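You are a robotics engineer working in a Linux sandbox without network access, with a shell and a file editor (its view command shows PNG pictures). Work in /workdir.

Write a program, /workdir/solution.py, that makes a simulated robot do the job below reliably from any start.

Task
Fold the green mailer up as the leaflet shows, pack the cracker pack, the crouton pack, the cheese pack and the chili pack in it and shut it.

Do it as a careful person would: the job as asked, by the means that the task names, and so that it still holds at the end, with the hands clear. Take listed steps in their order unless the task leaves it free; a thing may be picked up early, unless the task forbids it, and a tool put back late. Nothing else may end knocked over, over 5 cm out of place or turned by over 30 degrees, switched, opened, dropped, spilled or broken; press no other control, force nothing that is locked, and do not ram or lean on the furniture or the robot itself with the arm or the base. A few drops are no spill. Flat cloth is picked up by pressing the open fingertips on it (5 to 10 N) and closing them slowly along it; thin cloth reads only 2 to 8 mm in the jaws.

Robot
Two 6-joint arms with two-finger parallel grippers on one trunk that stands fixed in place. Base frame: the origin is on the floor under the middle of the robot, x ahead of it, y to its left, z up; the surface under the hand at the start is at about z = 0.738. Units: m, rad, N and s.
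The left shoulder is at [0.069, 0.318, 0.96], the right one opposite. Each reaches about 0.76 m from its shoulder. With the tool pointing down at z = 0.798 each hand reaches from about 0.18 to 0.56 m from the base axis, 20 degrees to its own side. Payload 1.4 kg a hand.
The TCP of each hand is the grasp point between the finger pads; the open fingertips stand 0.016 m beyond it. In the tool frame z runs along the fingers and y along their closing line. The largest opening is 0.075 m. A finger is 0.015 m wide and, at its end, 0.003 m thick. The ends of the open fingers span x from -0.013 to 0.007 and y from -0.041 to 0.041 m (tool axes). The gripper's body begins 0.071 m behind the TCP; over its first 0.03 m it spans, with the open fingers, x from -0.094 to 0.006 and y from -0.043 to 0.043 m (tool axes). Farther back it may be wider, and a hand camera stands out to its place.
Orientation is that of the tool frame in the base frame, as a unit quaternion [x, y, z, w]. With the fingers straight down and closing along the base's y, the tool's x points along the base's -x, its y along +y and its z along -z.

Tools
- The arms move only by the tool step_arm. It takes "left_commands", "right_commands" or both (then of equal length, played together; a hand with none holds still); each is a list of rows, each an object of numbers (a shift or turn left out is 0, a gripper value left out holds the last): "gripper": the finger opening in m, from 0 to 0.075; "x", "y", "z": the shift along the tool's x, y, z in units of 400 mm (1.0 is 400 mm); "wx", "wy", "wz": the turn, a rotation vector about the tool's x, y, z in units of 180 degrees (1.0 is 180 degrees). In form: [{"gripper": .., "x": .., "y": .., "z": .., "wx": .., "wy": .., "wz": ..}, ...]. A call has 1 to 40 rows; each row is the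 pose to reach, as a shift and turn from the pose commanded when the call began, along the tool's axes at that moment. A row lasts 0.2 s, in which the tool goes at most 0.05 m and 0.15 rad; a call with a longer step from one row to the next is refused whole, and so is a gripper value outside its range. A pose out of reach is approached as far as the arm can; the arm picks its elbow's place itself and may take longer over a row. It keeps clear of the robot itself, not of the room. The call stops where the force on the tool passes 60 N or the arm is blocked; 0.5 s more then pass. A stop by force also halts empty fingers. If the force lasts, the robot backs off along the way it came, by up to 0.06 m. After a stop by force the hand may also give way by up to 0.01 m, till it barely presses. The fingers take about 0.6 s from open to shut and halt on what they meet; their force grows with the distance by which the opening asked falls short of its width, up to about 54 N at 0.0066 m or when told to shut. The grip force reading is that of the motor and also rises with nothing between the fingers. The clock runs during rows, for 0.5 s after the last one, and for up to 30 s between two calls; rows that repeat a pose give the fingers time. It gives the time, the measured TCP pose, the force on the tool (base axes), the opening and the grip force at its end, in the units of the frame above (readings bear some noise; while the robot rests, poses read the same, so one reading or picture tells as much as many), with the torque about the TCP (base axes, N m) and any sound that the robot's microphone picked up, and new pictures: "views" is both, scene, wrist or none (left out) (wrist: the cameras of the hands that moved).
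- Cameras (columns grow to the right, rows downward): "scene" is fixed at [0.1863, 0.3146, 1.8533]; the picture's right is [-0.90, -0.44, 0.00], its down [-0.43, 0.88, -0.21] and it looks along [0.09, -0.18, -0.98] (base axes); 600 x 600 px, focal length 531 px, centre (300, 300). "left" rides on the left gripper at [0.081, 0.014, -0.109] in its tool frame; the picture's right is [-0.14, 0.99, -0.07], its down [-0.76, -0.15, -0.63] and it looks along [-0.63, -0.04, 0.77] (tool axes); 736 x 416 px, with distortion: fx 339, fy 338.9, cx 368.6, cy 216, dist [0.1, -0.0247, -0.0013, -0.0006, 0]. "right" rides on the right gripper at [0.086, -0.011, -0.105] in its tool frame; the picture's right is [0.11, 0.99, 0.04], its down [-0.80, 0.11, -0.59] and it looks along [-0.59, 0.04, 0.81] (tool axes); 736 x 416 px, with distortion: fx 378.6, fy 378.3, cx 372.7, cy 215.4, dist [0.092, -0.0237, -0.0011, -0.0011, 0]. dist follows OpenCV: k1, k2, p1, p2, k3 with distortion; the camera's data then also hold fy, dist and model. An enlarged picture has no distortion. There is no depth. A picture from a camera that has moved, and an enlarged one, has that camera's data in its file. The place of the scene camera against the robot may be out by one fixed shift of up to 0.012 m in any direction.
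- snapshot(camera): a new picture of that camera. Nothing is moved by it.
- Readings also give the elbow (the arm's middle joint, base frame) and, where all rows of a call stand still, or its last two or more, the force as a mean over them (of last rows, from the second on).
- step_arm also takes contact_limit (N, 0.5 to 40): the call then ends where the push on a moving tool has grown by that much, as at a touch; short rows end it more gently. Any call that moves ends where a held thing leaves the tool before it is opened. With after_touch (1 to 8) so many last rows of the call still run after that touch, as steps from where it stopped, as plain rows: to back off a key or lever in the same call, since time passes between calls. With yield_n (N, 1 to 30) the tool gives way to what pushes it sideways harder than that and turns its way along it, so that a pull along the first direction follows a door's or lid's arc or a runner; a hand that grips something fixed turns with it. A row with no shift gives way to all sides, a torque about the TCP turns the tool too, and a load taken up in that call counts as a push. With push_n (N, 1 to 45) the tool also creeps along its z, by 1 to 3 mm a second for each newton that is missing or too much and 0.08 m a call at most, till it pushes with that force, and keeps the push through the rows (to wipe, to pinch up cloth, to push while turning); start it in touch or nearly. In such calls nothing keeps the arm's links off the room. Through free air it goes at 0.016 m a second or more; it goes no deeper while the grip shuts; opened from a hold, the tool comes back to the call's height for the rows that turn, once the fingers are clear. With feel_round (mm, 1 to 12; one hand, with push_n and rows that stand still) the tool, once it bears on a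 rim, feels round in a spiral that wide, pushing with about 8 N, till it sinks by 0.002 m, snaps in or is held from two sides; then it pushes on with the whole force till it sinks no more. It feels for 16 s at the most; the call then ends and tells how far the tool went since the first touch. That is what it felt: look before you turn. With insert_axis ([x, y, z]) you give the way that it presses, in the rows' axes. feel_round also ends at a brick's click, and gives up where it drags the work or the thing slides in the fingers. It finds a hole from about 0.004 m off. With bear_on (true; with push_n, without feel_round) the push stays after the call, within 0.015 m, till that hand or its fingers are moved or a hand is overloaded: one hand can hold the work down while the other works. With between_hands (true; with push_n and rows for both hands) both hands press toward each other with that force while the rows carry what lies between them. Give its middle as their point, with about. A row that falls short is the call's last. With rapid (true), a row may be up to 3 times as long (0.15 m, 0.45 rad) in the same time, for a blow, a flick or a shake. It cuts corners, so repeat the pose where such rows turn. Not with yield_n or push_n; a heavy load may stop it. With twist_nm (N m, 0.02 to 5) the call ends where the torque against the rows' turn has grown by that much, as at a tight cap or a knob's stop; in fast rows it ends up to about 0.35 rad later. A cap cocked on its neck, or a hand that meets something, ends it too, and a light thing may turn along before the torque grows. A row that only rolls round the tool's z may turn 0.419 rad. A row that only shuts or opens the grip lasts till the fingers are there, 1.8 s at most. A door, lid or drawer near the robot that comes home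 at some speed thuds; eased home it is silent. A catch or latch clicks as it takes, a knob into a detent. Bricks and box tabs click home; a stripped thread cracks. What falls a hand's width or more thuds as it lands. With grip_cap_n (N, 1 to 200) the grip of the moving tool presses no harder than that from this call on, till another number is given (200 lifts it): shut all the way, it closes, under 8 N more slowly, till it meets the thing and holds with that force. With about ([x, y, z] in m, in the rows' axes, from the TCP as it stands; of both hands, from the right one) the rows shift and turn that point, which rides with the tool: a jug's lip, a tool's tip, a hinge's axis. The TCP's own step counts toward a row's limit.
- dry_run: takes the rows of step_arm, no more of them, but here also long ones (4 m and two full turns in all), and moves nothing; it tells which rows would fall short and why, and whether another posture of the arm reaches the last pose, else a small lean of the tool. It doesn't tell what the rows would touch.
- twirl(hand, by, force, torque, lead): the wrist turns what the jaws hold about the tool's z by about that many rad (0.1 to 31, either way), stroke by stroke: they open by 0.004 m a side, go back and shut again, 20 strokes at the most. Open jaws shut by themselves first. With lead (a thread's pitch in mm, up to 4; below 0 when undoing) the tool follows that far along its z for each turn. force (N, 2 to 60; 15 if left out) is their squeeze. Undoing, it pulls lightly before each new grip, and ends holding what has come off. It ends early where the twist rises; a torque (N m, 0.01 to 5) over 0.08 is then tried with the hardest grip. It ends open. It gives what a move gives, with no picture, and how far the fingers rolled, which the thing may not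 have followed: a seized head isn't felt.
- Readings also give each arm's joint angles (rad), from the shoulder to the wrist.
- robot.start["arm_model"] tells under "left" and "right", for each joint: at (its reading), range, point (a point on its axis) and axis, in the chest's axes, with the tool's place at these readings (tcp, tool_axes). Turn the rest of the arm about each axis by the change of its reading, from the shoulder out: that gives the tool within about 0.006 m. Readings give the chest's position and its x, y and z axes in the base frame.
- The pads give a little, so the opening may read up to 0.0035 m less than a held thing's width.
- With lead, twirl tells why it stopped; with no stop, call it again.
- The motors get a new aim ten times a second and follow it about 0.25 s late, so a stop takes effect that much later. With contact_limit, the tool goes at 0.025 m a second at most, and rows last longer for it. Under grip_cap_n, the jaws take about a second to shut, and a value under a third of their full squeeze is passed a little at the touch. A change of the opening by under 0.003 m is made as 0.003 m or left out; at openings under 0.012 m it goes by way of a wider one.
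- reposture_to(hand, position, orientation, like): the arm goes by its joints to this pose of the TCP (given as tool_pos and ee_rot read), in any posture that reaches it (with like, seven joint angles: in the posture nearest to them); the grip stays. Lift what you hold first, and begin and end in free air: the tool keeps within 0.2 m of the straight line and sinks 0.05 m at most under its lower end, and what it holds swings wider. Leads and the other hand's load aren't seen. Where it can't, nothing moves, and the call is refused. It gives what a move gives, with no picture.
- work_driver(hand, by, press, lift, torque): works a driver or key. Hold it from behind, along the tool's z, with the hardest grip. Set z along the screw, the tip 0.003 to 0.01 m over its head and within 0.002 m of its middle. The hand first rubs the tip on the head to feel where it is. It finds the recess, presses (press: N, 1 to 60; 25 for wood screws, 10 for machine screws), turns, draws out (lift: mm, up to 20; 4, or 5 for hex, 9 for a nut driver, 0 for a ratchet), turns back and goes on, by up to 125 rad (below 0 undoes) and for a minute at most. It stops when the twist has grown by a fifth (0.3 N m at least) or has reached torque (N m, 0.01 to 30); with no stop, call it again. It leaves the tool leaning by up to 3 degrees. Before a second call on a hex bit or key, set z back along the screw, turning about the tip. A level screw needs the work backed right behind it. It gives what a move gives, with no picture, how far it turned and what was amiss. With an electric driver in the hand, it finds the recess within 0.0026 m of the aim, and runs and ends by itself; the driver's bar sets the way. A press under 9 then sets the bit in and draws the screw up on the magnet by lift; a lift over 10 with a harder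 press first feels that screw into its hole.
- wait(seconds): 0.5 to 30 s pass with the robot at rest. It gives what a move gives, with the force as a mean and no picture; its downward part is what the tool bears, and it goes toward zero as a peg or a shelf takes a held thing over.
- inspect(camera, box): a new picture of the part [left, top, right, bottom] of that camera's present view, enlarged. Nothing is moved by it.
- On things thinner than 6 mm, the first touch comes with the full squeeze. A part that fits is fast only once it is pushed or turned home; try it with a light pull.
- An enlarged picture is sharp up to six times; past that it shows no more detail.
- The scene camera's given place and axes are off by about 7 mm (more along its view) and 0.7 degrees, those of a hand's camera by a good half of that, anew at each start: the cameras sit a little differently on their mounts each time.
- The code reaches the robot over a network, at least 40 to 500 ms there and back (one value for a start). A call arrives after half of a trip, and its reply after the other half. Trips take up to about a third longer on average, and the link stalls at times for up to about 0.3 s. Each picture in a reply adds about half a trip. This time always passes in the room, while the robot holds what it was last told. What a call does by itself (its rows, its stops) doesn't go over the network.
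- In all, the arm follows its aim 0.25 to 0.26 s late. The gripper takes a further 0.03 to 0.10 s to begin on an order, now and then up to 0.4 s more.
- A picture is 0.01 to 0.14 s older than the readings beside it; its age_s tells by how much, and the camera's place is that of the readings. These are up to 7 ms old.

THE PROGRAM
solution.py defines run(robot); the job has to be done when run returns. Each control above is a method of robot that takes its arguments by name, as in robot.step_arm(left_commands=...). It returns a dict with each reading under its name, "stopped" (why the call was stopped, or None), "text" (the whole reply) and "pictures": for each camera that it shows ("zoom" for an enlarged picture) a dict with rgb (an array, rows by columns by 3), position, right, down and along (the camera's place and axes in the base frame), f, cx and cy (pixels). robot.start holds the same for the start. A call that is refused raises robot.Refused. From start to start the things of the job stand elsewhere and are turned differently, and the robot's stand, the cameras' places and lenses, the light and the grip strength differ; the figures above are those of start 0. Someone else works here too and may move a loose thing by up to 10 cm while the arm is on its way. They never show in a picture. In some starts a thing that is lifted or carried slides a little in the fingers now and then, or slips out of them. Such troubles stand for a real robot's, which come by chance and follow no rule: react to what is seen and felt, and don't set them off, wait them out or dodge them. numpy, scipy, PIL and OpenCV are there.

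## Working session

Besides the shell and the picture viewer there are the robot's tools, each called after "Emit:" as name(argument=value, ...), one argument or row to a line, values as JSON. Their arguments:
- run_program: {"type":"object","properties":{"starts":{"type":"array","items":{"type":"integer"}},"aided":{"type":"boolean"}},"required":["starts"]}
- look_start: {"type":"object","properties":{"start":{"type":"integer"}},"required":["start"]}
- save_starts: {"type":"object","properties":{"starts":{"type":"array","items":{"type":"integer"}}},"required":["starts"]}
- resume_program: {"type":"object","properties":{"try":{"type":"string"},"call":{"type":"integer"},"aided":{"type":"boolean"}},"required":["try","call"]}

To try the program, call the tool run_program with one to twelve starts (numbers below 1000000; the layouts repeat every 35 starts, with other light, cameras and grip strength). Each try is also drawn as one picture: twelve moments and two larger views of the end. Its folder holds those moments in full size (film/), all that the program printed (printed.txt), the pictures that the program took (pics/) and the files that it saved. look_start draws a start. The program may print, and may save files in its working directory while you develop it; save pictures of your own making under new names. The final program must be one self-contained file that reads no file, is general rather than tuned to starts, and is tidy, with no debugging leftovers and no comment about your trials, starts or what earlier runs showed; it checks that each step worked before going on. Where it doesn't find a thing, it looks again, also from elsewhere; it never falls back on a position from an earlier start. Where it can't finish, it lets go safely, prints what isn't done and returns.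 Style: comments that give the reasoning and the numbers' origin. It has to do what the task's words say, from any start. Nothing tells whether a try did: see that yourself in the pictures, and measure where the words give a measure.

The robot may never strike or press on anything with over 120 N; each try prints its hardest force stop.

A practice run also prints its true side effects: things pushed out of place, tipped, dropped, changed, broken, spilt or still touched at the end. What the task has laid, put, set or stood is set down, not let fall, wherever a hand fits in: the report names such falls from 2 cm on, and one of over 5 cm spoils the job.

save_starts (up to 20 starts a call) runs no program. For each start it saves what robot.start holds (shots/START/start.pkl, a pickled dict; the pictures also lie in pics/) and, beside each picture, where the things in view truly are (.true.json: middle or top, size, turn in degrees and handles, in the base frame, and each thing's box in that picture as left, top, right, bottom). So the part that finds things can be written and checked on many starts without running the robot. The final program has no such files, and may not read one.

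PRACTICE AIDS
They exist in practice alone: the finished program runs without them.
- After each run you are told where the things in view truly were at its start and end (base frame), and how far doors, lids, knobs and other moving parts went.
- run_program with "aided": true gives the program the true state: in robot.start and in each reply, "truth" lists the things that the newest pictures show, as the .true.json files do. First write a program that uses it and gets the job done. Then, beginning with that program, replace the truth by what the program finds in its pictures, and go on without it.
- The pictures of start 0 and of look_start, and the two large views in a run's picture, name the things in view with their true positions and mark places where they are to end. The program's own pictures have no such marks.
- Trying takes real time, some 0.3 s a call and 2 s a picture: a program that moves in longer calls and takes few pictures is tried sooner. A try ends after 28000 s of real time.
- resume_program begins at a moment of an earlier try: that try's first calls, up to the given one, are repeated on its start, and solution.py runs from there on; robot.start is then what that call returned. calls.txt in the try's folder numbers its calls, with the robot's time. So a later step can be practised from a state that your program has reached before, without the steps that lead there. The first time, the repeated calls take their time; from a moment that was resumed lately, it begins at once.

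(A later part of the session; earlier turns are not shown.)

```bash
cd /workdir; cat src/d_fold.py
```

```text
# ---------------------------------------------------------------- folding

# Postures of the hand that holds: its lean, how far that is toward the lid, and its roll.
LOW, LEANING, HIGH, STEEP, OUTWARD = (50, 0, 0), (40, 0, 0), (29, 0, 0), (20, 0, 90), (37, 0, 90)
BOARD_GRIP = 50


class Crease:
    """The circle about a crease, in the mailer's frame: out along the flat panel, then up."""

    def __init__(self, centre, out, length, up=UP):
        self.centre, self.out, self.up = np.array(centre, float), np.array(out, float), up
        self.length = length

    def along(self, angle):
        return cos(angle) * self.out + sin(angle) * self.up

    def at(self, angle, radius, behind=0.0):
        return self.centre + radius * self.along(angle) - behind * self.along(angle + 90)

    def angle_of(self, point):
        way = point - self.centre
        return (heading((way @ self.out, way @ self.up)) + 90) % 360 - 90

    def push(self, angle, radius, rest=0.0):
        """The force that folds it this far from where it rests. A new crease is a spring for 13
        degrees, a folded one for more; past that it yields at 1.2 N mm per mm of its length."""
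        share = np.clip((angle - rest) / (13 + 0.8 * rest), 0, 1)
        return 1.2 * self.length / radius * share * self.along(angle + 90)


def front_crease(x):
    return Crease((x, -64, 1.5), (0, -1, 0), 200)


class Folder(Bench):
    """Folds the tray. Card springs back by nearly half, so what has to stand by itself is
    folded well past its place; and the light blank is held down for every fold."""

    def look(self, sides=(LEFT, RIGHT), target=None, also=(), **ranges):
        """Measures where the mailer stands and the named creases, each within its range."""
        self.withdraw(target, sides)
        return self.measure([self.rig.view(side) for side in sides], also, **ranges)

    def measure(self, views, also=(), **ranges):
        ranges = {name.replace("_", " "): span for name, span in ranges.items()}
        angles = [dict(zip(ranges, values)) for values in product(
            *(np.arange(low, high + 1, 3.0 * len(ranges)) for low, high in ranges.values()))]

        def fit(mailer):
            mailer = mailer.scanned(views, angles, 4).fitted(views, STANCE + tuple(ranges) + also, (8, 4))
            return mailer.scanned(views, angles, 2).fitted(views, STANCE + tuple(ranges) + also, (4, 2))

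        fits = [fit(self.mailer)]
        # A true fit leaves a doubt of 0.1 at most. With more, the mailer may have been moved.
        if fits[0].doubt(views) > 0.13:
            stances = [{name: self.mailer[name] + d for name, d in zip(STANCE, by)}
                       for by in product(range(-120, 121, 30), range(-120, 121, 30), range(-40, 41, 20))]
            fits.append(fit(self.mailer.scanned(views, stances, 12).fitted(views, STANCE, (12, 8))))
        self.mailer = min(fits, key=lambda mailer: mailer.mismatch(views))
        return views

    def square(self, x):
        """The stance square before the robot at this distance, or as near as the table allows."""
        ahead, aside, _ = self.table.ahead
        return dict(x=max(x, 68 + (self.table.edge + 100 * abs(aside)) / ahead), y=0, yaw=-90)

    def hold_down(self, side, point, posture, press=20, tilt=0):
        """Presses the board down at this point, the hand leaning out of the other's way."""
        lean, toward, roll = side * np.array(posture)
        axes = rx(tilt) @ rz(toward) @ ry(lean) @ downward(roll - toward - 90)
        for _ in range(4):
            aim = self.mailer.aim((*point, BOARD), axes, pace=10)
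            self.come_down(side, *[replace(aim, force=-f * UP) for f in (0, 3, press)], height=110)
            self.look([-side])
            if np.linalg.norm(self.mailer.at(*point, BOARD) - aim.tip) < 20:
                return
            self.let_go(side)
            self.look()
        raise Trouble("the mailer won't stay under the hand that holds it")

    def pinch(self, side):
        """Shuts the fingers where they are; tells whether there is board between them."""
        arm = self.arms[side]
        self.rig.go(side, *[replace(arm.aim, grip=0)] * 2, grip_cap_n=BOARD_GRIP)
        return 0.8 < arm.width < 8

    def let_go(self, side):
        arm = self.arms[side]
        if 0.8 < arm.width < 20:
            eased = Aim(*arm.place())
            self.rig.go(side, eased, replace(eased, grip=25))
        if arm.aim.tip[2] < self.mailer["z"] + 150:
            self.lift_off(side, 110 * UP)
        self.withdraw(sides=[side])

    def braced(self, side, *aims, **options):
        """Leads a hand through its aims while the other, which holds the mailer, pushes back:
        the mailer slides under less than a third of the force that presses it down."""
        hold = self.arms[-side].aim
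        backing = [replace(hold, force=hold.force * UP - aim.force * (0.7, 0.7, 0)) for aim in aims]
        return self.rig.move({side: aims, -side: backing}, **options)

    def grip(self, side, aim_at, lead=0, **ranges):
        """Grips a raised panel at aim_at(), coming the last lead mm along the fingers. After a
        miss, it measures the mailer anew."""
        for _ in range(3):
            ready = replace(aim_at(), grip=36 + lead / 4, pace=10)
            before = ready.shifted(-lead * ready.axes[:, 2])
            self.come_down(side, before, ready, height=65 - lead / 2)
            if self.pinch(side):
                return
            self.rig.go(side, ready, before)
            self.let_go(side)
            self.look([side], **ranges)
        raise Trouble("the mailer won't be gripped")

    def prise(self, side, crease, radius, rest, axes):
        """Lifts a panel that lies (nearly) flat, so that it keeps a gap to get under.

        No finger fits under it. The jaws open, and the outer finger's pad, which grips twice as
        well as its back, pushes on the edge toward the crease and takes it up by friction."""
        def aim(angle, push=6.0, down=0.0, back=0):
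            force = bool(push) * crease.push(angle, radius, rest) - push * crease.along(angle)
            return self.mailer.aim(crease.at(angle, radius + back) - pad - depth * UP, axes,
                                   force - down * UP, grip=74, pace=6)

        axes = turn(np.radians(5) * np.cross(UP, crease.out)) @ axes   # the other finger clears
        pad = 37 * axes[:, 1] * np.sign(axes[:, 1] @ crease.out)
        depth = crease.at(rest, radius)[2]
        self.come_down(side, *[aim(rest, 0, 2.5, 7)] * 3, height=45)
        self.braced(side, *[aim(rest, down=down) for down in (2.5, 1, 1)],
                    *map(aim, np.arange(rest + 4, 50, 4)), aim(50), aim(50, 0))
        self.lift_off(side, self.mailer.axes @ (35 * crease.out + 30 * UP))

    def tip_up(self, side, crease, angle):
        """Starts a crease that is too stiff to be prised. The other hand holds the panel down,
        and this one, which grips the mailer, tips all the rest up about the crease."""
        def aim(tilt, share=0):
            spin = turn(np.radians(tilt) * self.mailer.axes @ np.cross(crease.out, UP))
            return replace(level, tip=pivot + spin @ (level.tip - pivot), axes=spin @ level.axes,
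                           force=self.mailer.axes @ crease.push(tilt, lever) * share)

        level, pivot = self.arms[side].aim, self.mailer.at(*crease.centre)
        lever = (self.mailer.local(level.tip) - crease.centre) @ crease.out
        while angle > 35 and self.arms[side].margin(aim(angle, 1)) < 0:
            angle -= 2
        rest = 0.6 * (angle - 12)
        self.rig.go(side, *[aim(tilt, 1) for tilt in np.linspace(0, angle, 8)], *[aim(angle, 1)] * 4,
                    aim((angle + rest) / 2, 0.5), aim(rest + 3))
        self.lift_off(-side, self.mailer.axes @ (70 * -side, 0, 70))
        self.rig.go(side, *map(aim, np.linspace(rest, 0, 4)))
        for hand in (-side, side):
            self.let_go(hand)

    def fold_over(self, side, crease, radius, axes, opening, rest, goal):
        """Pushes a panel that stands off the table over to the goal: with the side of the shut
        fingers or, if they have an opening, with the outer one's pad."""
        def aim(a, point, force, pace):
            grip = opening * np.interp(a, (45, 95), (1, 0.4))
            return self.mailer.aim(point - (grip / 2 or -3) * crease.out, axes, force, grip=grip, pace=pace)

        def under(a, back=0):
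            """The fingertip hangs past the edge, and pushes against it while it could slip."""
            against = np.interp(a, (35, 65), (2 + crease.length / radius, 0)) * (rest < 45)
            force = crease.push(a, radius, rest) - against * crease.along(a)
            return aim(a, crease.at(a, radius) + (1 + back) * crease.out + depth * axes[:, 2],
                       force * (not back), 10)

        def over(a, gain=1.0):
            return aim(a, crease.at(a, lever, 1.5), gain * crease.push(a, lever, rest), 8)

        lever = radius - 16
        depth = min(crease.at(rest, radius)[2], 16)
        before = under(rest, 9 + 0.2 * rest)
        self.come_down(side, before, before, *map(under, np.arange(rest, 85, 10)),
                       *[over(a, 0.8) for a in np.linspace(95, goal, 6)], height=45)
        # The arm is a soft spring, so the force is trimmed till the fingertip is where it belongs.
        gain = 0.8
        for _ in range(3):
            reached = crease.angle_of(self.mailer.local(self.arms[side].place()[0]))
            lag = np.radians(crease.angle_of(self.mailer.local(over(goal).tip)) - reached) * lever
            gain = np.clip(gain + 0.3 * lag / np.linalg.norm(crease.push(goal, lever)), 0, 3)
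            self.rig.go(side, *[over(goal, gain)] * 5)
        self.rig.go(side, *[over(a, gain * share) for a, share in ((goal - 20, 0.6), (100, 0.2))],
                    under(70, 12), under(70, 20).shifted(35 * UP, pace=30))

    def stand_up(self, name, side, fold, wanted, goals, also=(), target=None):
        """Folds a panel of the held blank, by fold(rest, goal), till it stands at the wanted
        angle by itself. If the farthest goal leaves it short, the next steps draw it upright."""
        goal = goals[0]
        for _ in range(10):
            rest = self.mailer[name]
            if rest >= (wanted if goal < goals[1] else 58):
                self.let_go(-side)
                return
            if rest > 58:
                goal = min(goal + 1.6 * (wanted + 3 - rest), goals[1])
            fold(rest, goal)
            self.look([side], target, also, **{name: (0, 110)})
        raise Trouble(f"the {name} won't stay folded")

    def back_ear(self, side):
        def fold(rest, goal):
            # From 11 degrees on, its edge stands high enough for a fingertip to pass under.
            if rest > 11:
                self.fold_over(side, crease, 59.5, ry(15 * side) @ axes, 0, rest, goal)
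            else:
                self.prise(side, crease, 59.5, max(rest, 0), axes)

        crease = Crease((100 * side, 86, 1.5), (side, 0, 0), 59)
        # On a far table the hands reach only if they lean toward the robot.
        tilt = np.interp(self.mailer["x"], (380, 500), (0, 31))
        axes = rx(tilt) @ downward(-90)
        # The second time, the holding hand has to keep clear of the ear that stands already.
        self.hold_down(-side, *(((0, 86), LEANING) if side == LEFT else ((-55, 86), STEEP)), tilt=tilt)
        self.stand_up(SIDE_NAME[side] + " back ear", side, fold, 80, (155, 168),
                      target=self.mailer.at(*crease.at(100, 60)))

    def ear_aim(self, side, angle, lean, press=0, corner=False, **more):
        """The grip on a back ear with the back wall at this angle, leaning toward the robot.

        Its middle is 56 mm from the crease and 52 degrees ahead of the wall. At the upright
        wall, only a grip on the ear's upper corner leaves the front ear room to come down."""
        radius, ahead = (66, 35) if corner else (56, 52)
        crease = Crease((100 * side, 64, 1.5), (0, 1, 0), 200)
        axes = rx(lean) @ downward(-90)
        tip = crease.at(angle + ahead, radius) + axes @ (4, 0, 12)
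        return self.mailer.aim(tip, axes, -press * UP, pace=7, **more)

    def ear_lean(self, angle):
        """The least lean at which both hands reach, and keep their sloping side off the lid."""
        for lean in np.arange(max(angle - 52, -15), 30, 3):
            if all(arm.margin(self.ear_aim(side, angle, lean, corner=angle > 25).shifted(up * UP)) > 0.1
                   for side, arm in self.arms.items() for up in (0, 110)):
                break
        return lean

    def grip_wall(self, side, out, lean, press):
        """Holds the front wall upright: pushed outward even lightly, it would lose some fold."""
        def aim(angle=None, down=0):
            angle = angle or self.mailer["front wall"]
            axes = rx(90 - angle) @ ry(lean * side) @ downward(90 * side - 90)
            return self.mailer.aim(front_crease(out * side).at(angle, 37), axes, -down * UP, pace=10)

        self.grip(side, aim, front_wall=(40, 110))
        self.rig.go(side, aim(88), aim(88, press))

    def start_crease(self, name, side, crease, hold, take, angle):
        """Tips the mailer up by the hand on this side till the panel stays raised. It keeps 0.6
        of what it is folded past 12 degrees; half of it will do, less 3 for the soft arm."""
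        for more in (0, 4, 7):
            self.hold_down(-side, *hold)
            take()
            self.tip_up(side, crease, angle + more)
            self.look(**{name: (0, 50)})
            if self.mailer[name] > (angle - 12) / 2 - 4:
                return
        raise Trouble(f"the {name} won't come off the table")

    def front_wall(self):
        self.start_crease("front wall", LEFT, Crease((0, -64, 1.5), (0, 1, 0), 200), ((25, -80), OUTWARD),
                          partial(self.grip, LEFT, lambda: self.ear_aim(LEFT, 0, self.ear_lean(0))), 54)
        # With the jaws open, the hand stays 40 mm farther from the robot's chest.
        fold = partial(self.fold_over, LEFT, front_crease(-40), 62.4, ry(-25) @ downward(180), 74)
        self.hold_down(RIGHT, (8, 5), HIGH, 24)
        # Past 137 degrees its ears would meet the flat side walls.
        self.stand_up("front wall", LEFT, fold, 75, (135, 137))

    def front_ear(self, side):
        """Sweeps the ear round against the standing wall, which the other hand grips."""
        def sweep(rest, goal):
            def aim(angle, share=1.0):
                return self.mailer.aim(crease.at(angle, 42, 5), axes,
                                       share * crease.push(angle, 42, rest), pace=9)

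            stands, wall = self.mailer["front wall"], front_crease(100 * side)
            crease = Crease(wall.at(stands, 20), (side, 0, 0), 59, wall.along(stands + 90))
            # Leaning outward by 43 degrees sets the fingers' sloping edge upright.
            axes = rx(90 - stands) @ ry(43 * side) @ downward(90 * side - 90)
            self.come_down(side, aim(rest - 30), *map(aim, np.linspace(rest - 20, goal, 14)), height=75)
            self.rig.go(side, *[aim(goal)] * 10)
            self.rig.go(side, *[aim(a, (a - 80) / 100) for a in np.linspace(goal, 60, 6)],
                        aim(50).shifted(75 * UP, force=0 * UP, pace=30))

        self.grip_wall(-side, 25, 32, 10)
        self.mailer["front wall"] = 88
        self.look([side], also=("front wall",))
        self.stand_up(SIDE_NAME[side] + " front ear", side, sweep, 80, (152, 180), ("front wall",))
        self.look(also=("front wall",))

    def lift_side(self, side):
        self.square_up(35, min(self.mailer["x"], WORK_X), ())    # never toward the leaflet
        self.start_crease(SIDE_NAME[side] + " outer wall", -side,
                          Crease((103.2 * side, 0, 1.5), (-side, 0, 0), 130), ((130 * side, 20), LOW, 18),
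                          partial(self.grip_wall, -side, 50, 40, 0), 45)

    def back_wall(self):
        """Both hands turn the back wall up by its ears, and the right one stays to hold it: with
        its ears in, this wall can't be folded past upright. False if an ear escaped them."""
        angle = start = min(self.mailer["back wall"], 80)
        while angle < 86:
            # A stroke turns the hands to a lean of 38 degrees, midway between front ears and lid.
            lean, aim = self.ear_lean(angle), partial(self.ear_aim, corner=angle > 25)
            for side, arm in self.arms.items():
                ready = aim(side, angle, lean, grip=30)
                if angle == start:
                    self.come_down(side, ready, height=45)
                else:
                    loose = replace(arm.aim, force=0 * UP)
                    self.rig.go(side, loose, replace(loose, grip=30), ready, ready)
                if not self.pinch(side):
                    return False
                self.rig.go(side, aim(side, angle, lean, 4))
            turns = np.linspace(0, min(38 - lean, 88 - angle), 6)
            if angle > 30:      # once the lid is off the table, they draw the mailer straight
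                self.mailer.update(self.square(WORK_X))
            self.rig.move({side: [aim(side, angle + a, lean + a, 4) for a in turns] for side in self.arms})
            angle, lean = angle + turns[-1], lean + turns[-1]
        # In a light grip the ears can turn, so they come down on the floor and don't tip it.
        for press, cap in ((7, 12), (5, BOARD_GRIP)):
            self.rig.move({side: [aim(side, 91, lean + 93 - angle, press)] * 4 for side in self.arms},
                          grip_cap_n=cap)
        pinned = self.pin_ears()
        self.let_go(LEFT)
        self.look([LEFT], back_wall=(40, 95), front_wall=(70, 95))
        return pinned

    def ease_back(self, side, crease, gauge, start):
        """Turns a hand about the crease till the angle gauge(tip, axes) is 4 degrees less than at
        the joint readings start. Friction swallows small moves, so it goes by the readings."""
        arm, pivot = self.arms[side], self.mailer.at(*crease.centre)
        for _ in range(12):
            lack = wrap(gauge(*arm.place(start)) - 4 - gauge(*arm.place()))
            if abs(lack) < 0.8:
                break
            spin = turn(np.radians(np.clip(lack, -2, 2)) * self.mailer.axes @ np.cross(crease.out, UP))
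            self.rig.go(side, *[replace(arm.aim, tip=pivot + spin @ (arm.aim.tip - pivot),
                                        axes=arm.aim.axes if arm.aim.grip else spin @ arm.aim.axes)] * 2)

    def pin_ears(self):
        """The right hand holds both walls: its rail bears the front ear down, and its fingertips
        grip the back one. A side wall closes only between walls at 85 to 90 degrees, so each is
        turned till its ears stand on the floor, at 92, and eased back from there."""
        def aim(angle, press):
            # The rail's edge lies on the ear 22 mm from the wall: 64 mm from the wall's crease
            # and 20 degrees ahead of it.
            axes = rx(54) @ downward(-90)
            return self.mailer.aim(front.at(angle + 20, 64) - axes @ RAIL, axes,
                                   -press * front.along(min(angle, 90) + 10), grip=30, pace=5, at=RAIL)

        def by_rail(tip, axes):
            return front.angle_of(self.mailer.local(tip + axes @ RAIL))

        def by_grip(_, axes):
            return back.angle_of(back.centre + axes[:, 2] @ self.mailer.axes)

        front, back = front_crease(99), Crease((-100, 64, 1.5), (0, 1, 0), 200)
        arm, stands, upright = self.arms[RIGHT], self.mailer["front wall"], self.arms[LEFT].read
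        loose = replace(arm.aim, force=0 * UP)
        self.rig.go(RIGHT, loose, replace(loose, grip=30), aim(stands, 0).shifted(8 * UP),
                    aim(stands, 7), aim(stands, 7), aim(97, 7), aim(97, 7))
        self.ease_back(RIGHT, front, by_rail, arm.read)
        self.ease_back(LEFT, back, by_grip, upright)
        return self.pinch(RIGHT)

    def roll_side(self, side):
        """Raises the outer wall, rolls the inner one over the ears and squeezes its tabs home.

        The shut hand comes under the flap tilted, and opens as it lifts, so that its upper finger
        folds the inner wall over. Then it turns upright about the lower finger, which backs the
        outer wall, and slides down."""
        def aim(out, up, tilt, grip, inward, down, **more):
            axes = ry(tilt * side) @ rx(47) @ downward(-90)      # leaning clear of the lid
            tip = np.array([side * (103.2 + out), 25, up]) + side * grip / 2 * axes[:, 1]
            return self.mailer.aim(tip, axes, (-side * inward, 0, -down), grip=grip, pace=7, **more)

        def bear(opening, press):
            return aim(opening / 2 - 3.4 if opening < 10 else 2, 12, 0, opening, 0, press, at=RAIL)

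        path = [aim(*row) for row in (
            (160, 12, 50, 0, 0, 0), (112, 12, 50, 0, 0.5, 0), (90, 55, 50, 0, 1, -0.8),
            (65, 62, 50, 36, 1.5, -0.5), (45, 50, 50, 60, 2, 0), (2, 48, 50, 60, 2.5, 1.5),
            (2, 48, 35, 50, 2.5, 2.5), (2, 46, 20, 45, 2, 3.5), (2, 35, 10, 42, 1.5, 3.5),
            (2, 20, 0, 42, 1.5, 2))]
        arm, clicks = self.arms[side], self.rig.clicks
        self.come_down(side, path[0], height=80)
        self.braced(side, *path, *[bear(42, 22)] * 3, bear(36, 15))
        for press in (25, 30, 35):
            # The tabs scrape the floor and have to lift the inner wall by 2 mm, which the pads'
            # friction hinders. Each squeeze gains some; the double wall reads 9 mm at last.
            for _ in range(10):
                self.braced(side, *[bear(min(arm.width + 8, 30), 8)] * 3, *[bear(0, 8)] * 3,
                            *[bear(0, 3)] * 3, grip_cap_n=200)
                if arm.width < 10.5:
                    break
            self.braced(side, *[bear(0, press)] * 4, *[bear(20, press)] * 3, grip_cap_n=4)
            if self.rig.clicks > clicks:
                self.rig.go(side, bear(0, 10), bear(0, 10), grip_cap_n=BOARD_GRIP)
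                self.mailer.update({f"{SIDE_NAME[side]} {part}": 90 for part in (
                    "outer wall", "wall top", "inner wall", "front ear", "back ear")})
                return True
        self.braced(side, *path[::-1])
        self.lift_off(side, 90 * UP)
        return False

    def loose_walls(self, *sides):
        return tuple(f"{SIDE_NAME[side]} {part}" for side in sides
                     for part in ("outer wall", "wall top", "inner wall"))

    def left_wall(self):
        """Sets the back wall up and locks it with the left wall, on which the left hand stays."""
        for least in (82, 82, 81, 79):      # the cameras tell the walls' angles within 3 degrees
            self.look(also=self.loose_walls(LEFT, RIGHT) + ("front wall",), back_wall=(0, 75))
            if (self.back_wall() and min(self.mailer["front wall"], self.mailer["back wall"]) > least
                    and self.roll_side(LEFT)):
                self.mailer.update({"front wall": 88, "back wall": 88})
                self.let_go(RIGHT)
                return
            for side in self.arms:
                self.let_go(side)
        raise Trouble("the left wall's tabs won't click home")

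    def right_wall(self):
        for _ in range(3):
            self.look([RIGHT], also=self.loose_walls(RIGHT)[1:] + ("lid",), right_outer_wall=(0, 60))
            if self.roll_side(RIGHT):
                for side in self.arms:
                    self.let_go(side)
                self.look(also=("lid",))
                return
        raise Trouble("the right wall's tabs won't click home")

    def square_up(self, tolerance, x=WORK_X, also=("lid",)):
        """Draws the mailer back into place by its front wall, if a corner is that far off."""
        def aim(mailer, **more):
            return mailer.aim((-35, -64, 42), ry(-32) @ downward(180), pace=8, **more)

        for _ in range(3):
            goal = self.mailer.but(self.square(x))
            if all(np.linalg.norm(goal.at(end, 64, 0) - self.mailer.at(end, 64, 0)) < tolerance
                   for end in (-100, 100)):
                return
            self.come_down(LEFT, aim(self.mailer, grip=36), height=55)
            if self.pinch(LEFT):
                self.rig.go(LEFT, aim(goal), aim(goal))
                self.mailer = goal
            self.let_go(LEFT)
            self.look(also=also)

    def fold_tray(self):
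        self.back_ear(LEFT)
        self.back_ear(RIGHT)
        self.front_wall()
        self.front_ear(LEFT)
        self.front_ear(RIGHT)
        self.lift_side(LEFT)
        self.lift_side(RIGHT)
        self.left_wall()
        self.right_wall()
```

```bash
cd /workdir; free -m; cat /sys/fs/cgroup/memory.max /sys/fs/cgroup/memory.events 2>/dev/null; df -h . | tail -1; cat src/c_setup.py
```

```text
               total        used        free      shared  buff/cache   available
Mem:            3984         298        3752          13         116        3686
Swap:              0           0           0
/dev/vda        252G  4.4G   77G   6% /
# ---------------------------------------------------------------- getting ready

CAMERA = np.array([83.0, 0.0, -123.0])           # of a hand: tool axes, from the tip
SIGHT = 30.0       # the angle from the fingers' line at which it sees best between them
NOMINAL_TABLE = 738.0
WORK_X = 395       # of the middle of the floor: there the arms have most room for every fold
CHEST = 160        # how far the robot's chest reaches ahead
LEAST_X = 338      # any nearer, a hand hardly fits between the chest and the flat front wall
PACK_GRIP = 1.5    # ample for a thin carton of a few grams, which 10 N would crush
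# The ways to hold a pack, the best first: how far the hand leans to its camera's side, and
# whether it grips the ends. Leaning farther, the camera or the fingers' slope meets the table.
ANY_HOLD = tuple(product((20, 10, 30, 0, 38, -15, 45, -28), (False, True)))


def plan_pushes(blank, goal, table, barred):
    """A few pushes on its edges that bring the flat blank to the goal: (point, way, poses).

    A fingertip slides on the board as easily as the board on the table, so it can't be dragged.
    Pushed slowly, its middle (60 mm toward the lid) goes along the force, and it turns by the
    force's lever over the square of its radius of gyration (150 mm). Places are complex here."""
    def pose_of(thing):
        return complex(*thing.at(0, 60, 0)[:2]), np.exp(1j * np.radians(thing["yaw"]))

    def miss(place, spin):
        cramped = np.maximum(min(LEAST_X, goal["x"]) - (place - 60j * spin).real, 0)
        return np.hypot(abs(place - end), 170 * np.angle(spin / end_spin)) + 4 * cramped

    edges = [(233.8, 180), (233.8 + 50j, 180), (205 + 59.5j, -90), (205 - 59.5j, 90),
             (159.5 + 95j, 180), (159.5 - 95j, 180), (30 - 126.4j, 90), (85 - 126.4j, 90),
             (146 + 205j, 180), (87.7 + 278j, 180), (45 + 309.6j, -90)]
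    edges += [(-np.conj(point), 180 - normal) for point, normal in edges]
    points, ways = np.array([(point - 60j, np.exp(1j * np.radians(normal + slant)))
                             for point, normal in edges for slant in (-14, 0, 14)
                             if all(abs(point - complex(*bar[:2])) > 1 for bar in barred)]).T[..., None]
    curl = (np.conj(points) * ways).imag / 150 ** 2 + 1e-9
    spins = np.exp(1j * curl * np.r_[0:40:8, 40:161:15] / abs(ways + 1j * curl * points))
    shifts = ways * (spins - 1) / (1j * curl)
    hull = cv2.convexHull(np.float32(CORNERS[:, :2]))[:, 0] @ (1, 1j) - 60j
    ahead = np.exp(-1j * np.radians(table.yaw))
    (end, end_spin), start = pose_of(goal), pose_of(blank)
    # It may come up to the leaflet, as closely as the map tells, or stay as near as it is.
    limit = max(table.leaflet + CELL, ((start[0] + start[1] * hull) * ahead).real.max() + 1)
    beam, best = [(*start, [])], (miss(*start), [])
    for depth in range(1, 7):
        place, spin = np.array([state[:2] for state in beam]).T[..., None, None]
        place, spin = place + spin * shifts, spin * spins
        finger = place + spin * (points - 12 * ways)
        depth_of = (finger * ahead).real
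        allowed = ((finger.real > CHEST + 70) & (depth_of < table.leaflet - 60)
                   & ((place * ahead).real > table.edge + 70)
                   & (((place[..., None] + spin[..., None] * hull) * ahead).real.max(-1) < limit))
        # All through a push, one arm reaches the finger's place, either on the table or off it.
        allowed = np.any([np.logical_and.accumulate(
            allowed & ground & (abs(abs(finger - shoulder) - 392) < 182), -1)
            for shoulder in (60 + 300j, 60 - 300j)
            for ground in (depth_of > table.edge + 15, depth_of < table.edge - 35)], 0)
        misses = np.where(allowed, miss(place, spin), np.inf)
        misses[..., 0] = np.inf
        order = np.argsort(misses, None)[:np.isfinite(misses).sum()]
        if not len(order):
            break
        kinds = (np.round(place / 20) + 1000 * np.round(np.angle(spin) / 0.1)).flat[order]
        kept = order[np.sort(np.unique(kinds, return_index=True)[1])[:150]]
        beam = [(place[b, k, n], spin[b, k, n], beam[b][2] + [(k, place[b, k, :n + 1], spin[b, k, :n + 1])])
                for b, k, n in zip(*np.unravel_index(kept, misses.shape))]
        # One more push has to gain 7 mm, and a miss of 8 mm is as good as none.
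        best = min(best, (max(miss(*beam[0][:2]), 8) + 7 * depth, beam[0][2]), key=lambda plan: plan[0])
    return [(np.array([points[k, 0].real, points[k, 0].imag + 60, 0]),
             np.array([ways[k, 0].real, ways[k, 0].imag, 0]),
             [blank.but(dict(x=p.real, y=p.imag, yaw=np.angle(s, deg=True)))
              for p, s in zip(places - 60j * turns, turns)]) for k, places, turns in best[1]]


class Bench:
    """The robot at its table: looking, calibrating, and moving the blank and the packs about."""

    def __init__(self, robot):
        self.rig = Rig(robot)
        self.arms = self.rig.arms
        self.mailer = Mailer(x=400, z=NOMINAL_TABLE, yaw=-90)    # only where to look at first
        self.table, self.batches, self.packs = None, [], []
        self.load = None               # the hand that holds a pack, and the aim it took it up at

    def outlook(self, side, target=None):
        """The hand's place out of the way, from which its camera looks at the target."""
        target = self.mailer.at(0, 0, 30) if target is None else target
        camera = np.array([190.0, -265.0 * side, self.mailer["z"] + 310])
        ray = target - camera
        lean = np.clip(np.degrees(np.arctan2(np.hypot(*ray[:2]), -ray[2])) - SIGHT, 8, 60)
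        axes = rz(np.clip(heading(ray), -80, 80)) @ ry(-lean) @ downward(180)
        return Aim(camera - axes @ CAMERA, axes, grip=75, swing=True, pace=40)

    def withdraw(self, target=None, sides=(LEFT, RIGHT)):
        self.rig.move({side: [self.outlook(side, target)] * 2 for side in sides})
        for side in sides:
            self.rig.anchor(side)

    def lookout(self, side, bearing):
        """A high place from which the hand's camera sweeps the table at a bearing outward."""
        axes = rz(-side * bearing) @ downward(180)
        return Aim(self.arms[side].shoulder - 215 * axes[:, 0] + 20 * UP, axes, grip=75, swing=True, pace=40)

    def locate_blank(self):
        """Finds the flat blank anew, with whichever camera shows it."""
        for side, bearing in ((0, 0), (LEFT, -35), (RIGHT, -35), (LEFT, 15), (RIGHT, 15)):
            if side:
                self.rig.move({side: [self.lookout(side, bearing)], -side: [self.lookout(-side, 15)]})
            view = self.rig.view(side) if side else self.rig.overview()
            blank = find_blank(view, self.mailer["z"])
            if blank:
                self.mailer = blank.fitted([view], STANCE)
                return
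        raise Trouble("the flat mailer is nowhere to be seen")

    def sighting_places(self, side, count):
        """Places from which the hand's camera sees the blank, in postures far apart."""
        arm, dice, aims = self.arms[side], np.random.default_rng(len(self.batches)), []
        bearing = heading(self.mailer.at(0, 0, 0) - arm.shoulder)
        for lean, tilt, roll, x, y, reach in dice.uniform((-10, -45, -95, -50, 0, 250),
                                                          (40, 45, 95, 50, 90, 420), (600, 6)):
            axes = rz(bearing) @ ry(-lean) @ rx(tilt) @ downward(180 + roll)
            ray = axes @ (-sin(SIGHT), 0, cos(SIGHT))
            camera = self.mailer.at(x, y, 0) - reach * ray
            aim = Aim(camera - axes @ CAMERA, axes, grip=75, swing=True, pace=40)
            wrist = aim.tip - axes @ WRIST_TO_TIP
            # Well over the table, and clear of the leaflet, the robot's chest and the other arm.
            if (ray[2] < -0.62 and aim.tip[2] > self.mailer["z"] + 90 and arm.margin(aim) > 0.1
                    and all(200 < p[0] < 580 and side * p[1] < 190 for p in (aim.tip, camera, wrist))):
                aims.append(aim)
        postures = np.array([arm.command(aim) for aim in aims]) * (2, 2, 1.5, 1.5, 1.5, 0.7)
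        chosen = [0]
        while len(chosen) < count:
            chosen.append(np.linalg.norm(postures[:, None] - postures[chosen], axis=-1).min(1).argmax())
        return [aims[i] for i in sorted(chosen, key=lambda i: postures[i, 5])]

    def calibrate(self, count):
        """Learns both arms' errors from pictures of the flat blank, which it also locates."""
        for _ in range(3):
            views = []
            for side in (LEFT, RIGHT):
                self.rig.go(-side, self.lookout(-side, 45))
                for aim in self.sighting_places(side, count) + [self.outlook(side)]:
                    self.rig.go(side, aim, aim)
                    views.append(self.rig.view(side))
            self.rig.go(RIGHT, self.lookout(RIGHT, 15))
            # The fits are made twice: the second starts so near that it can't go astray.
            for _ in range(2):
                sightings = [(view, sight_blank(view, self.mailer)) for view in views]
                batch = [(view, *seen) for view, seen in sightings if seen]
                if batch:
                    self.mailer = calibrate(list(self.arms.values()), self.batches + [batch])
            batch = [(view, place, axes) for view, place, axes in batch
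                     if np.linalg.norm(self.mailer.local(view.position + view.axes @ place)) < 4]
            # They disagree if someone has moved the blank meanwhile.
            if len(batch) >= 0.8 * len(views):
                self.batches.append(batch)
                return views
            self.locate_blank()
        raise Trouble("the hands' cameras don't agree on where the mailer lies")

    def survey(self):
        """Calibrates the arms and maps the table."""
        self.rig.move({side: [self.lookout(side, 15)] for side in self.arms})
        for side in self.arms:
            self.rig.anchor(side)
        self.locate_blank()
        self.table = Table(self.calibrate(7) + self.sweep(), self.mailer)
        self.packs = self.table.packs
        self.take_stock()

    def sweep(self):
        """Views of the whole table."""
        views = []
        for bearings in ((55, -45), (15, -10), (-25, 25)):
            self.rig.move({side: [self.lookout(side, bearing)] * 2
                           for side, bearing in zip((LEFT, RIGHT), bearings)})
            views += [self.rig.view(side) for side in self.arms]
        self.withdraw(np.array([550, 0, self.mailer["z"]]))
        return views + [self.rig.view(side) for side in self.arms] + [self.rig.overview()]

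    # ------------------------------------------------------------ laying the blank out

    def workplace(self):
        """Where the blank is best folded: between the arms, its lid away from them."""
        table, options = self.table, []
        for x in range(300, 530, 5):
            for y in range(-60, 61, 10):
                for yaw in range(-125, -54, 5):
                    blank = self.mailer.but(dict(x=x, y=y, yaw=yaw))
                    ahead = blank.at(0, 0, 0) @ table.ahead + CORNERS @ (table.ahead @ blank.axes)
                    # The blank keeps off the leaflet and the chest, and its walls lie on the
                    # table where they are held down.
                    gap = table.leaflet - ahead.max()
                    lacks = [-gap, (12 - gap) / 10, (LEAST_X - x) / 2]
                    lacks += [table.edge - blank.at(side * a, b, 0) @ table.ahead
                              for side in (LEFT, RIGHT) for a, b in ((0, -122), (100, -80), (235, 0))]
                    options.append((20 * np.maximum(lacks, 0).sum() + abs(x - WORK_X) + 1.5 * abs(y)
                                    + 6 * abs(yaw + 90), len(options), blank))
        return min(options)[2]

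    def nudge_blank(self, point, way, poses):
        """Pushes the blank's edge at this point with a fingertip, so that it takes the poses."""
        def path(side, bearing, lean):
            aims = []
            for pose, back in [(poses[0], 16)] + [(pose, 3) for pose in poses]:
                tip = pose.at(*(point - back * way))
                tip -= 12 * UP * (tip @ self.table.ahead < self.table.edge - 15)   # an overhang droops
                out = heading(tip - self.arms[side].shoulder)
                axes = rz(out) @ ry(-lean) @ rz(-out) @ pose.axes @ downward(heading(way) + bearing)
                aims.append(Aim(tip, axes, pose.axes @ way * 1.2 * bool(aims) - 2 * UP, pace=9))
            arm = self.arms[side]
            nearest = min((aim.tip + np.vstack(hand_shape(0, 0)[2:]) @ aim.axes.T)[:, 0].min() for aim in aims)
            room = min(arm.margin(*aims), (nearest - CHEST - 10) / 150, 0.15)
            digging = max(abs(arm.digging(aim, poses[0].axes @ way)) for aim in (aims[0], aims[-1]))
            return min(room, 5 * room) - 0.3 * digging ** 2 - abs(lean) / 600, side, aims

        # Any side of the fingers may lead but their sloping one, which would ride up.
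        _, side, aims = max((path(side, bearing, lean) for side in self.arms for lean in range(-20, 21, 10)
                             for bearing in (90, -90, 45, -45, 0)), key=lambda option: option[0])
        self.rig.go(-side, self.lookout(-side, 15))
        self.come_down(side, aims[0], *aims)
        self.lift_off(side, 70 * UP)

    def come_down(self, side, *aims, height=90):
        """Brings the hand over the first aim, where the fingers take their opening, and on."""
        self.rig.go(side, aims[0].shifted(height * UP, force=0 * UP, swing=True, pace=40))
        self.rig.go(side, *[aims[0].shifted(10 * UP, force=0 * UP, pace=25)] * 2)
        self.rig.settle(side)
        return self.rig.go(side, *aims)

    def lift_off(self, side, by):
        """Takes the force off where the hand stands, so that it flicks nothing, and leaves."""
        arm = self.arms[side]
        eased = Aim(*arm.place(), grip=arm.aim.grip, pace=10)
        self.rig.go(side, eased, eased.shifted(by * 0.2), eased.shifted(by, pace=30))

    def find_again(self):
        """Updates the flat blank's pose."""
        self.withdraw(self.mailer.at(0, 40, 0))
        views = [self.rig.view(side) for side in self.arms]
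        guesses = [self.mailer] + [find_blank(view, self.mailer["z"]) for view in views]
        self.mailer = min((guess.fitted(views, STANCE) for guess in guesses if guess),
                          key=lambda blank: blank.mismatch(views))

    def lay_out(self):
        """Clears the workplace of packs and slides the blank there."""
        goal, barred = self.workplace(), []
        for _ in range(20):
            before, pushes = self.mailer, plan_pushes(self.mailer, goal, self.table, barred)
            if self.clear_way([pose for push in pushes for pose in push[2]] + [goal],
                              pushes[0][2] if pushes else [self.mailer]):
                self.find_again()
            elif pushes and len(barred) < 4:
                point, _, poses = pushes[0]
                self.nudge_blank(*pushes[0])
                self.find_again()
                # A push that comes to nothing isn't tried again.
                gone, meant = (np.linalg.norm(pose.at(*point) - before.at(*point))
                               for pose in (self.mailer, poses[-1]))
                if gone < meant / 4:
                    barred.append(point)
            else:
                break
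        self.calibrate(5)

    # ------------------------------------------------------------ handling the packs

    def in_tray(self, pack):
        return self.mailer["front wall"] > 0 and all(np.abs(self.mailer.local(pack.at(0, 0, 0)))[:2] < (110, 70))

    def grasps(self, pack, side, holds):
        """The aims for the best of these holds that the hand can take, its tips 5 mm off the ground.

        The jaws open 75 mm, so they clear the ends of a pack of up to 67."""
        def possible(aim):
            tips = [aim.tip + end * (aim.grip / 2 + 2) * aim.axes[:, 1] for end in (-1, 1)]
            return (self.arms[side].margin(aim, aim.shifted(60 * UP)) > 0.1
                    and (aim.tip + aim.axes @ CAMERA)[0] > CHEST + 40
                    and not any(self.mailer.in_way_of(aim.shifted(up * UP)) for up in (0, 40, 80))
                    and not any(other.covers(tip, 3) for tip in tips
                                for other in self.packs if other is not pack))

        for lean, endwise in holds:
            opening = min(pack["length" if endwise else "width"] + 12, 75) if self.in_tray(pack) else 75
            aims = [pack.aim((0, 0, 5 + BOARD * self.in_tray(pack)),
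                             rz(end + 90 * endwise) @ ry(lean) @ downward(0), grip=opening)
                    for end in (0, 180) if pack["length"] < 67 or not endwise or len(holds) == 1]
            if any(map(possible, aims)):
                return list(filter(possible, aims))
        return []

    def nearer_arm(self, pack):
        return LEFT if pack["y"] > 0 else RIGHT

    def reach_for(self, side, tip, **more):
        """An aim at this point with the fingers as steep as the arm's reach lets them be."""
        arm = self.arms[side]
        for lean in range(10, 66, 5):
            aim = Aim(tip, rz(heading(tip - arm.shoulder)) @ ry(-lean) @ downward(180 + side * 80), **more)
            if arm.margin(aim) > 0.05:
                break
        return aim

    def sight_pack(self, pack, side):
        """Updates the pack from the hand's present view; False if that doesn't show it."""
        others = [other for other in self.packs if other is not pack]
        found = packs_in(self.rig.view(side), pack["z"], [other for other in others if other["stowed"]])
        found = [seen for seen in found if distance(seen, pack) < 160
                 and all(distance(seen, other) > 35 for other in others if not other["stowed"])]
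        if found:
            seen = min(found, key=lambda seen: distance(seen, pack))
            # One that is partly hidden seems smaller, and may seem turned.
            if pack["whole"] and (pack["length"] > seen["length"] + 6 or pack["width"] > seen["width"] + 5):
                seen = dict(x=seen["x"], y=seen["y"], yaw=pack["yaw"] + wrap(
                    seen["yaw"] - pack["yaw"], 90 if seen["length"] < pack["width"] + 8 else 180))
            pack.update(seen, whole=pack["whole"] or seen["whole"])
        return bool(found)

    def stray_packs(self, known):
        """Searches the whole table for packs other than the known ones."""
        return [seen for seen in Table(self.sweep(), self.mailer).packs
                if distance(seen, self.mailer) > 85 and all(distance(seen, pack) > 45 for pack in known)]

    def approach(self, pack, side, holds):
        """Looks at the pack from over it, or else from farther off. False if it isn't seen."""
        if self.arms[-side].aim.tip[2] < pack["z"] + 150:
            self.withdraw(sides=[-side])
        grasps = self.grasps(pack, side, holds) or self.grasps(pack, side, ANY_HOLD)
        # From a hand that leans far to its camera's side, the pack's top shows only its gloss.
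        over = next((aim for aim in grasps if aim.axes[2, 0] > -sin(25)),
                    self.reach_for(side, pack.at(0, 0, PACK_HEIGHT), grip=75))
        over = over.shifted(over.axes @ (22, 0, -85))
        while self.mailer.in_way_of(over.shifted(-15 * UP)) or over.tip[2] < pack["z"] + 60:
            over = over.shifted(15 * UP)
        self.rig.go(side, replace(over, swing=True), over)
        if self.sight_pack(pack, side):
            return True
        self.withdraw(pack.at(0, 0, 0), [side])
        return self.sight_pack(pack, side)

    def shove(self, pack, side):
        """Slides a pack that can't be gripped where it lies toward free table in easy reach."""
        arm, options = self.arms[side], []
        for bearing in range(0, 360, 30):
            # The leaning fingers are laid over its edge, which they hook.
            way = pack.axes @ rz(bearing)[:, 0]
            rim = min(np.array([pack["length"], pack["width"]]) / 2 / np.abs(way @ pack.axes + 1e-6)[:2])
            hook = pack.at(0, 0, PACK_HEIGHT - 6) - (rim + 14) * way
            aims = [self.reach_for(side, hook + 30 * UP, swing=True, pace=20),
                    self.reach_for(side, hook, force=-1.5 * UP, pace=6),
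                    self.reach_for(side, hook + 90 * way, force=way - 1.5 * UP, pace=8)]
            spots = pack.at(0, 0, 0) + np.outer((25, 50, 75), way)
            lacks = [45 - self.table.clearance([self.mailer], spots), 50 - self.table.room(spots)]
            lacks += [2 * (95 - np.linalg.norm(spots - other.at(0, 0, 0), axis=1))
                      for other in self.packs if other is not pack]
            cost = (np.linalg.norm((spots[-1] - arm.shoulder)[:2] - (360, 0))
                    + 2 * np.maximum(lacks, 0).sum() + 1000 * max(-arm.margin(*aims), 0)
                    + 500 * sum(map(self.mailer.in_way_of, aims)))
            options.append((cost, bearing, aims))
        self.rig.go(side, *min(options)[2])
        self.lift_off(side, 70 * UP)

    def clasp(self, side, span):
        """Closes the jaws on a pack of about this span; tells whether they found it.

        They move by 3 mm at the least, which may add 10 N whatever their cap. So they open and
        close in turn, a millimetre farther each time, till they feel the pack."""
        arm = self.arms[side]
        for size in range(min(round(span) + 4, 69), round(span) - 8, -1):
            for opening in (size + 6, size + 0.5):
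                self.rig.go(side, *[replace(arm.aim, grip=opening)] * 3, grip_cap_n=PACK_GRIP + 0.5)
            if arm.squeeze > PACK_GRIP:
                return True
        return False

    def holds(self, side):
        return self.arms[side].squeeze > PACK_GRIP / 3

    def pick(self, pack, holds=ANY_HOLD):
        """Takes the pack up; returns the hand's side, and its aim in the pack's own frame."""
        for _ in range(16):
            side, before = self.nearer_arm(pack), copy(pack)
            arm = self.arms[side]
            if not self.approach(pack, side, holds):
                strays = self.stray_packs([other for other in self.packs if other is not pack])
                if not strays:
                    raise Trouble("a pack is no longer to be seen")
                found = min(strays, key=lambda seen: distance(seen, pack))
                pack.update({name: found[name] for name in STANCE})
                continue
            if distance(pack, before) > 15 or abs(wrap(pack["yaw"] - before["yaw"], 180)) > 15:
                continue
            grasps = self.grasps(pack, side, holds)
            if not grasps:
                if self.grasps(pack, side, ANY_HOLD):
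                    self.set_aside(pack, [self.mailer])
                elif self.in_tray(pack):
                    break
                else:
                    self.shove(pack, side)
                continue
            grasp = max(grasps, key=lambda aim: np.trace(aim.axes.T @ arm.aim.axes))
            hold = Aim(pack.local(grasp.tip), pack.axes.T @ grasp.axes)
            self.rig.go(side, grasp.shifted(60 * UP, swing=True), *[grasp.shifted(24 * UP, pace=20)] * 2)
            self.rig.settle(side)
            self.rig.go(side, replace(grasp, pace=10), grasp)
            # A finger that has come down on the pack stands 12 mm too high. One that bears on the
            # ground is eased, or its friction would be taken for the pack.
            lag = arm.place()[0][2] - grasp.tip[2]
            if 2 < lag < 8:
                self.rig.go(side, grasp.shifted(lag * UP))
            if lag < 8 and self.clasp(side, np.abs(hold.axes[:2, 1]) @ (pack["length"], pack["width"])):
                self.load, arm.lost_at = (side, arm.aim), None
                if self.carry(pack, side, arm.aim.shifted(15 * UP, pace=15)):
                    return side, hold
            self.rig.go(side, *[replace(arm.aim, grip=grasp.grip)] * 2, grasp.shifted(45 * UP))
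        raise Trouble("a pack won't be picked up")

    def carry(self, pack, side, *aims):
        """Leads the held pack along. False if it slips out; it is then to be sought there."""
        arm = self.arms[side]
        self.rig.go(side, *[replace(aim, grip=arm.aim.grip) for aim in aims])
        if not self.holds(side):
            pack["x"], pack["y"], _ = arm.place()[0] if arm.lost_at is None else arm.lost_at
            self.load = None
        return self.holds(side)

    def set_down(self, side, aim, opening, height=8):
        """Lowers the held pack toward this aim till it bears on something, and lets go.

        A free hand lags by up to 3 mm; 5 mm of lag are about 1 N more on the pack."""
        arm = self.arms[side]
        for up in range(height, -9, -4):
            self.rig.go(side, aim.shifted(up * UP, grip=arm.aim.grip, pace=12))
            if arm.place()[0][2] > arm.aim.tip[2] + 5:
                break
        self.rig.go(side, arm.aim.shifted(3 * UP, grip=opening))
        self.load = None
        self.rig.go(side, arm.aim, arm.aim.shifted(32 * UP, pace=10))

    def set_aside(self, pack, route):
        """Moves the pack to free table in easy reach, well off these poses of the mailer."""
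        side, hold = self.pick(pack)
        arm, grid = self.arms[side], self.table.grid
        reach = np.linalg.norm((grid - arm.shoulder)[..., :2], axis=-1)
        lacks = [(120 - self.table.clearance(route, grid)) / 2, 60 - self.table.room(grid),
                 reach - 500, 290 - reach, 320 - grid[..., 0]]
        lacks += [110 - np.linalg.norm(grid - other.at(0, 0, 0), axis=-1)
                  for other in self.packs if other is not pack]
        cost = 40 * np.maximum(lacks, 0).sum(0) + np.linalg.norm(grid[..., :2] - (420, -330 * side), axis=-1)
        # It is carried over the other packs, and over the tray's walls if it lay near them.
        height = 85 if self.mailer["front wall"] and distance(pack, self.mailer) < 200 else 35
        for spot, roll in product(grid.reshape(-1, 3)[np.argsort(cost, None)[:3000]], (0, 40, -40, 80, -80)):
            pack.update(x=spot[0], y=spot[1],
                        yaw=heading(arm.shoulder - spot) + roll - heading(hold.axes[:, 0]))
            aim = pack.aim(hold.tip, hold.axes)
            if arm.margin(aim, aim.shifted(90 * UP)) > 0.15:
                break
        pack["moves"] += 1
        if self.carry(pack, side, self.load[1].shifted(height * UP),
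                      aim.shifted(height * UP, swing=True, pace=25), aim.shifted(20 * UP)):
            self.set_down(side, aim, 75)
        self.rig.go(side, aim.shifted(90 * UP, grip=75))

    def take_stock(self):
        """Looks at each pack from near, which tells its size and that it is one."""
        for _ in range(3):
            for pack in [pack for pack in self.packs if not pack["sure"]]:
                side = self.nearer_arm(pack)
                for _ in range(3):
                    pack["sure"] = self.approach(pack, side, ANY_HOLD)
                    if pack["whole"] or not pack["sure"]:
                        break
                self.withdraw(sides=[side])
            self.packs = [pack for pack in self.packs if pack["sure"]]
            if len(self.packs) == 4:
                return
            self.packs += self.stray_packs(self.packs)
        raise Trouble("there aren't four packs to be seen")

    def clear_way(self, route, next_poses):
        """Sets the packs that lie near the blank's next poses aside, off all its route.

        Tells whether there were any."""
        near = [pack for pack in self.packs
                if pack["moves"] < 3 and self.table.clearance(next_poses, pack.at(0, 0, 0)) < 75]
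        for pack in sorted(near, key=lambda pack: pack["x"]):
            self.set_aside(pack, route)
        return bool(near)
```

```bash
cd /workdir; cat dev/sec.sh; tail -22 runs/086_start49/log.txt | cut -c1-230
```

```text
#!/bin/bash
# sec.sh run_start from to : part of a log
sed -n "/CK $2 /,/CK $3 /p" runs/${1/_/_start}/log.txt | sed 's/out of reach, approached as far as the arm can//; s/the commanded pose is now the measured one//' | (if [ -n "$T" ]; then sed -E 's/ (bw|fw|[lr](be|fe|iw|ow|wt))=[-0-9?\/]*//g'; else cat; fi) | (if [ -n "$K" ]; then sed -E "s/ ($K)=[-0-9?\/]*//g"; else cat; fi) | grep -vE "${V:-^REAL}" | cut -c1-${W:-150}
 #527 back_wall:13 r tip[99 71 52] off[-1 -2 -2] w30 F[0.5 -0.1 3.1] d(-5 3 1) bw=41 lbe=90 llw=7 low=18 rbe=90 rfe=90 rlw=7 row=18
 #528 pinch:3 r tip[101 72 51] off[1 -1 -3] w2 F[0.1 -0.1 2.1] d(-5 3 1) bw=41 lbe=90 llw=7 low=18 rbe=90 rfe=90 rlw=7 row=18
 #529 back_wall:16 r tip[101 72 50] off[1 -1 -4] w2 F[-0. 0.2 -1.8] d(-5 3 1) bw=41 lbe=90 llw=7 low=18 rbe=91 rfe=90 rlw=7 row=18
 #530 back_wall:20 l tip[-99 36 55] off[1 0 8] w2 F[0.7 3.1 -8.1] d(-6 5 1) lbe=90 lfe=90 llw=7 low=18 rbe=90 rfe=90 rlw=7 row=18
lution.py", line 2147, in run
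    try: main(job)
         ~~~~^^^^^
  File "solution.py", line 2194, in main
    t=time.time();f();check(job,n);log('REAL',n,round(time.time()-t))
                  ~^^
  File "solution.py", line 1699, in left_wall
    if (self.back_wall() and min(self.mailer["front wall"], self.mailer["back wall"]) > least
        ~~~~~~~~~~~~~~^^
  File "solution.py", line 1588, in back_wall
    lean, aim = self.ear_lean(angle), partial(self.ear_aim, corner=angle > 25)
                ~~~~~~~~~~~~~^^^^^^^
  File "solution.py", line 1521, in ear_lean
    return lean
           ^^^^
UnboundLocalError: cannot access local variable 'lean' where it is not associated with a value

real 1242 cpu 59
```

```bash
cd /workdir; dmesg 2>/dev/null | grep -iE 'oom|killed' | tail -8 | cut -c1-260; ls -l --time-style=full-iso runs/086_start41/log.txt runs/086_start54/log.txt runs/086_start*/ck_laid.pkl runs/086_start*/ck_survey.pkl| awk '{print $7,$9}' | cut -c1-8,19-
```

```text
08:27:43 runs/086_start35/ck_laid.pkl
08:24:14 runs/086_start35/ck_survey.pkl
08:32:25 runs/086_start37/ck_laid.pkl
08:24:05 runs/086_start37/ck_survey.pkl
08:30:40 runs/086_start39/ck_laid.pkl
08:24:43 runs/086_start39/ck_survey.pkl
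08:31:07 runs/086_start40/ck_laid.pkl
08:25:09 runs/086_start40/ck_survey.pkl
08:25:20 runs/086_start41/ck_survey.pkl
08:27:36 runs/086_start41/log.txt
08:27:31 runs/086_start45/ck_laid.pkl
08:24:04 runs/086_start45/ck_survey.pkl
08:31:36 runs/086_start47/ck_laid.pkl
08:25:22 runs/086_start47/ck_survey.pkl
08:31:02 runs/086_start48/ck_laid.pkl
08:24:09 runs/086_start48/ck_survey.pkl
08:33:20 runs/086_start49/ck_laid.pkl
08:25:18 runs/086_start49/ck_survey.pkl
08:34:25 runs/086_start52/ck_laid.pkl
08:24:37 runs/086_start52/ck_survey.pkl
08:35:22 runs/086_start53/ck_laid.pkl
08:25:23 runs/086_start53/ck_survey.pkl
08:27:55 runs/086_start54/ck_laid.pkl
08:24:23 runs/086_start54/ck_survey.pkl
08:33:30 runs/086_start54/log.txt
```

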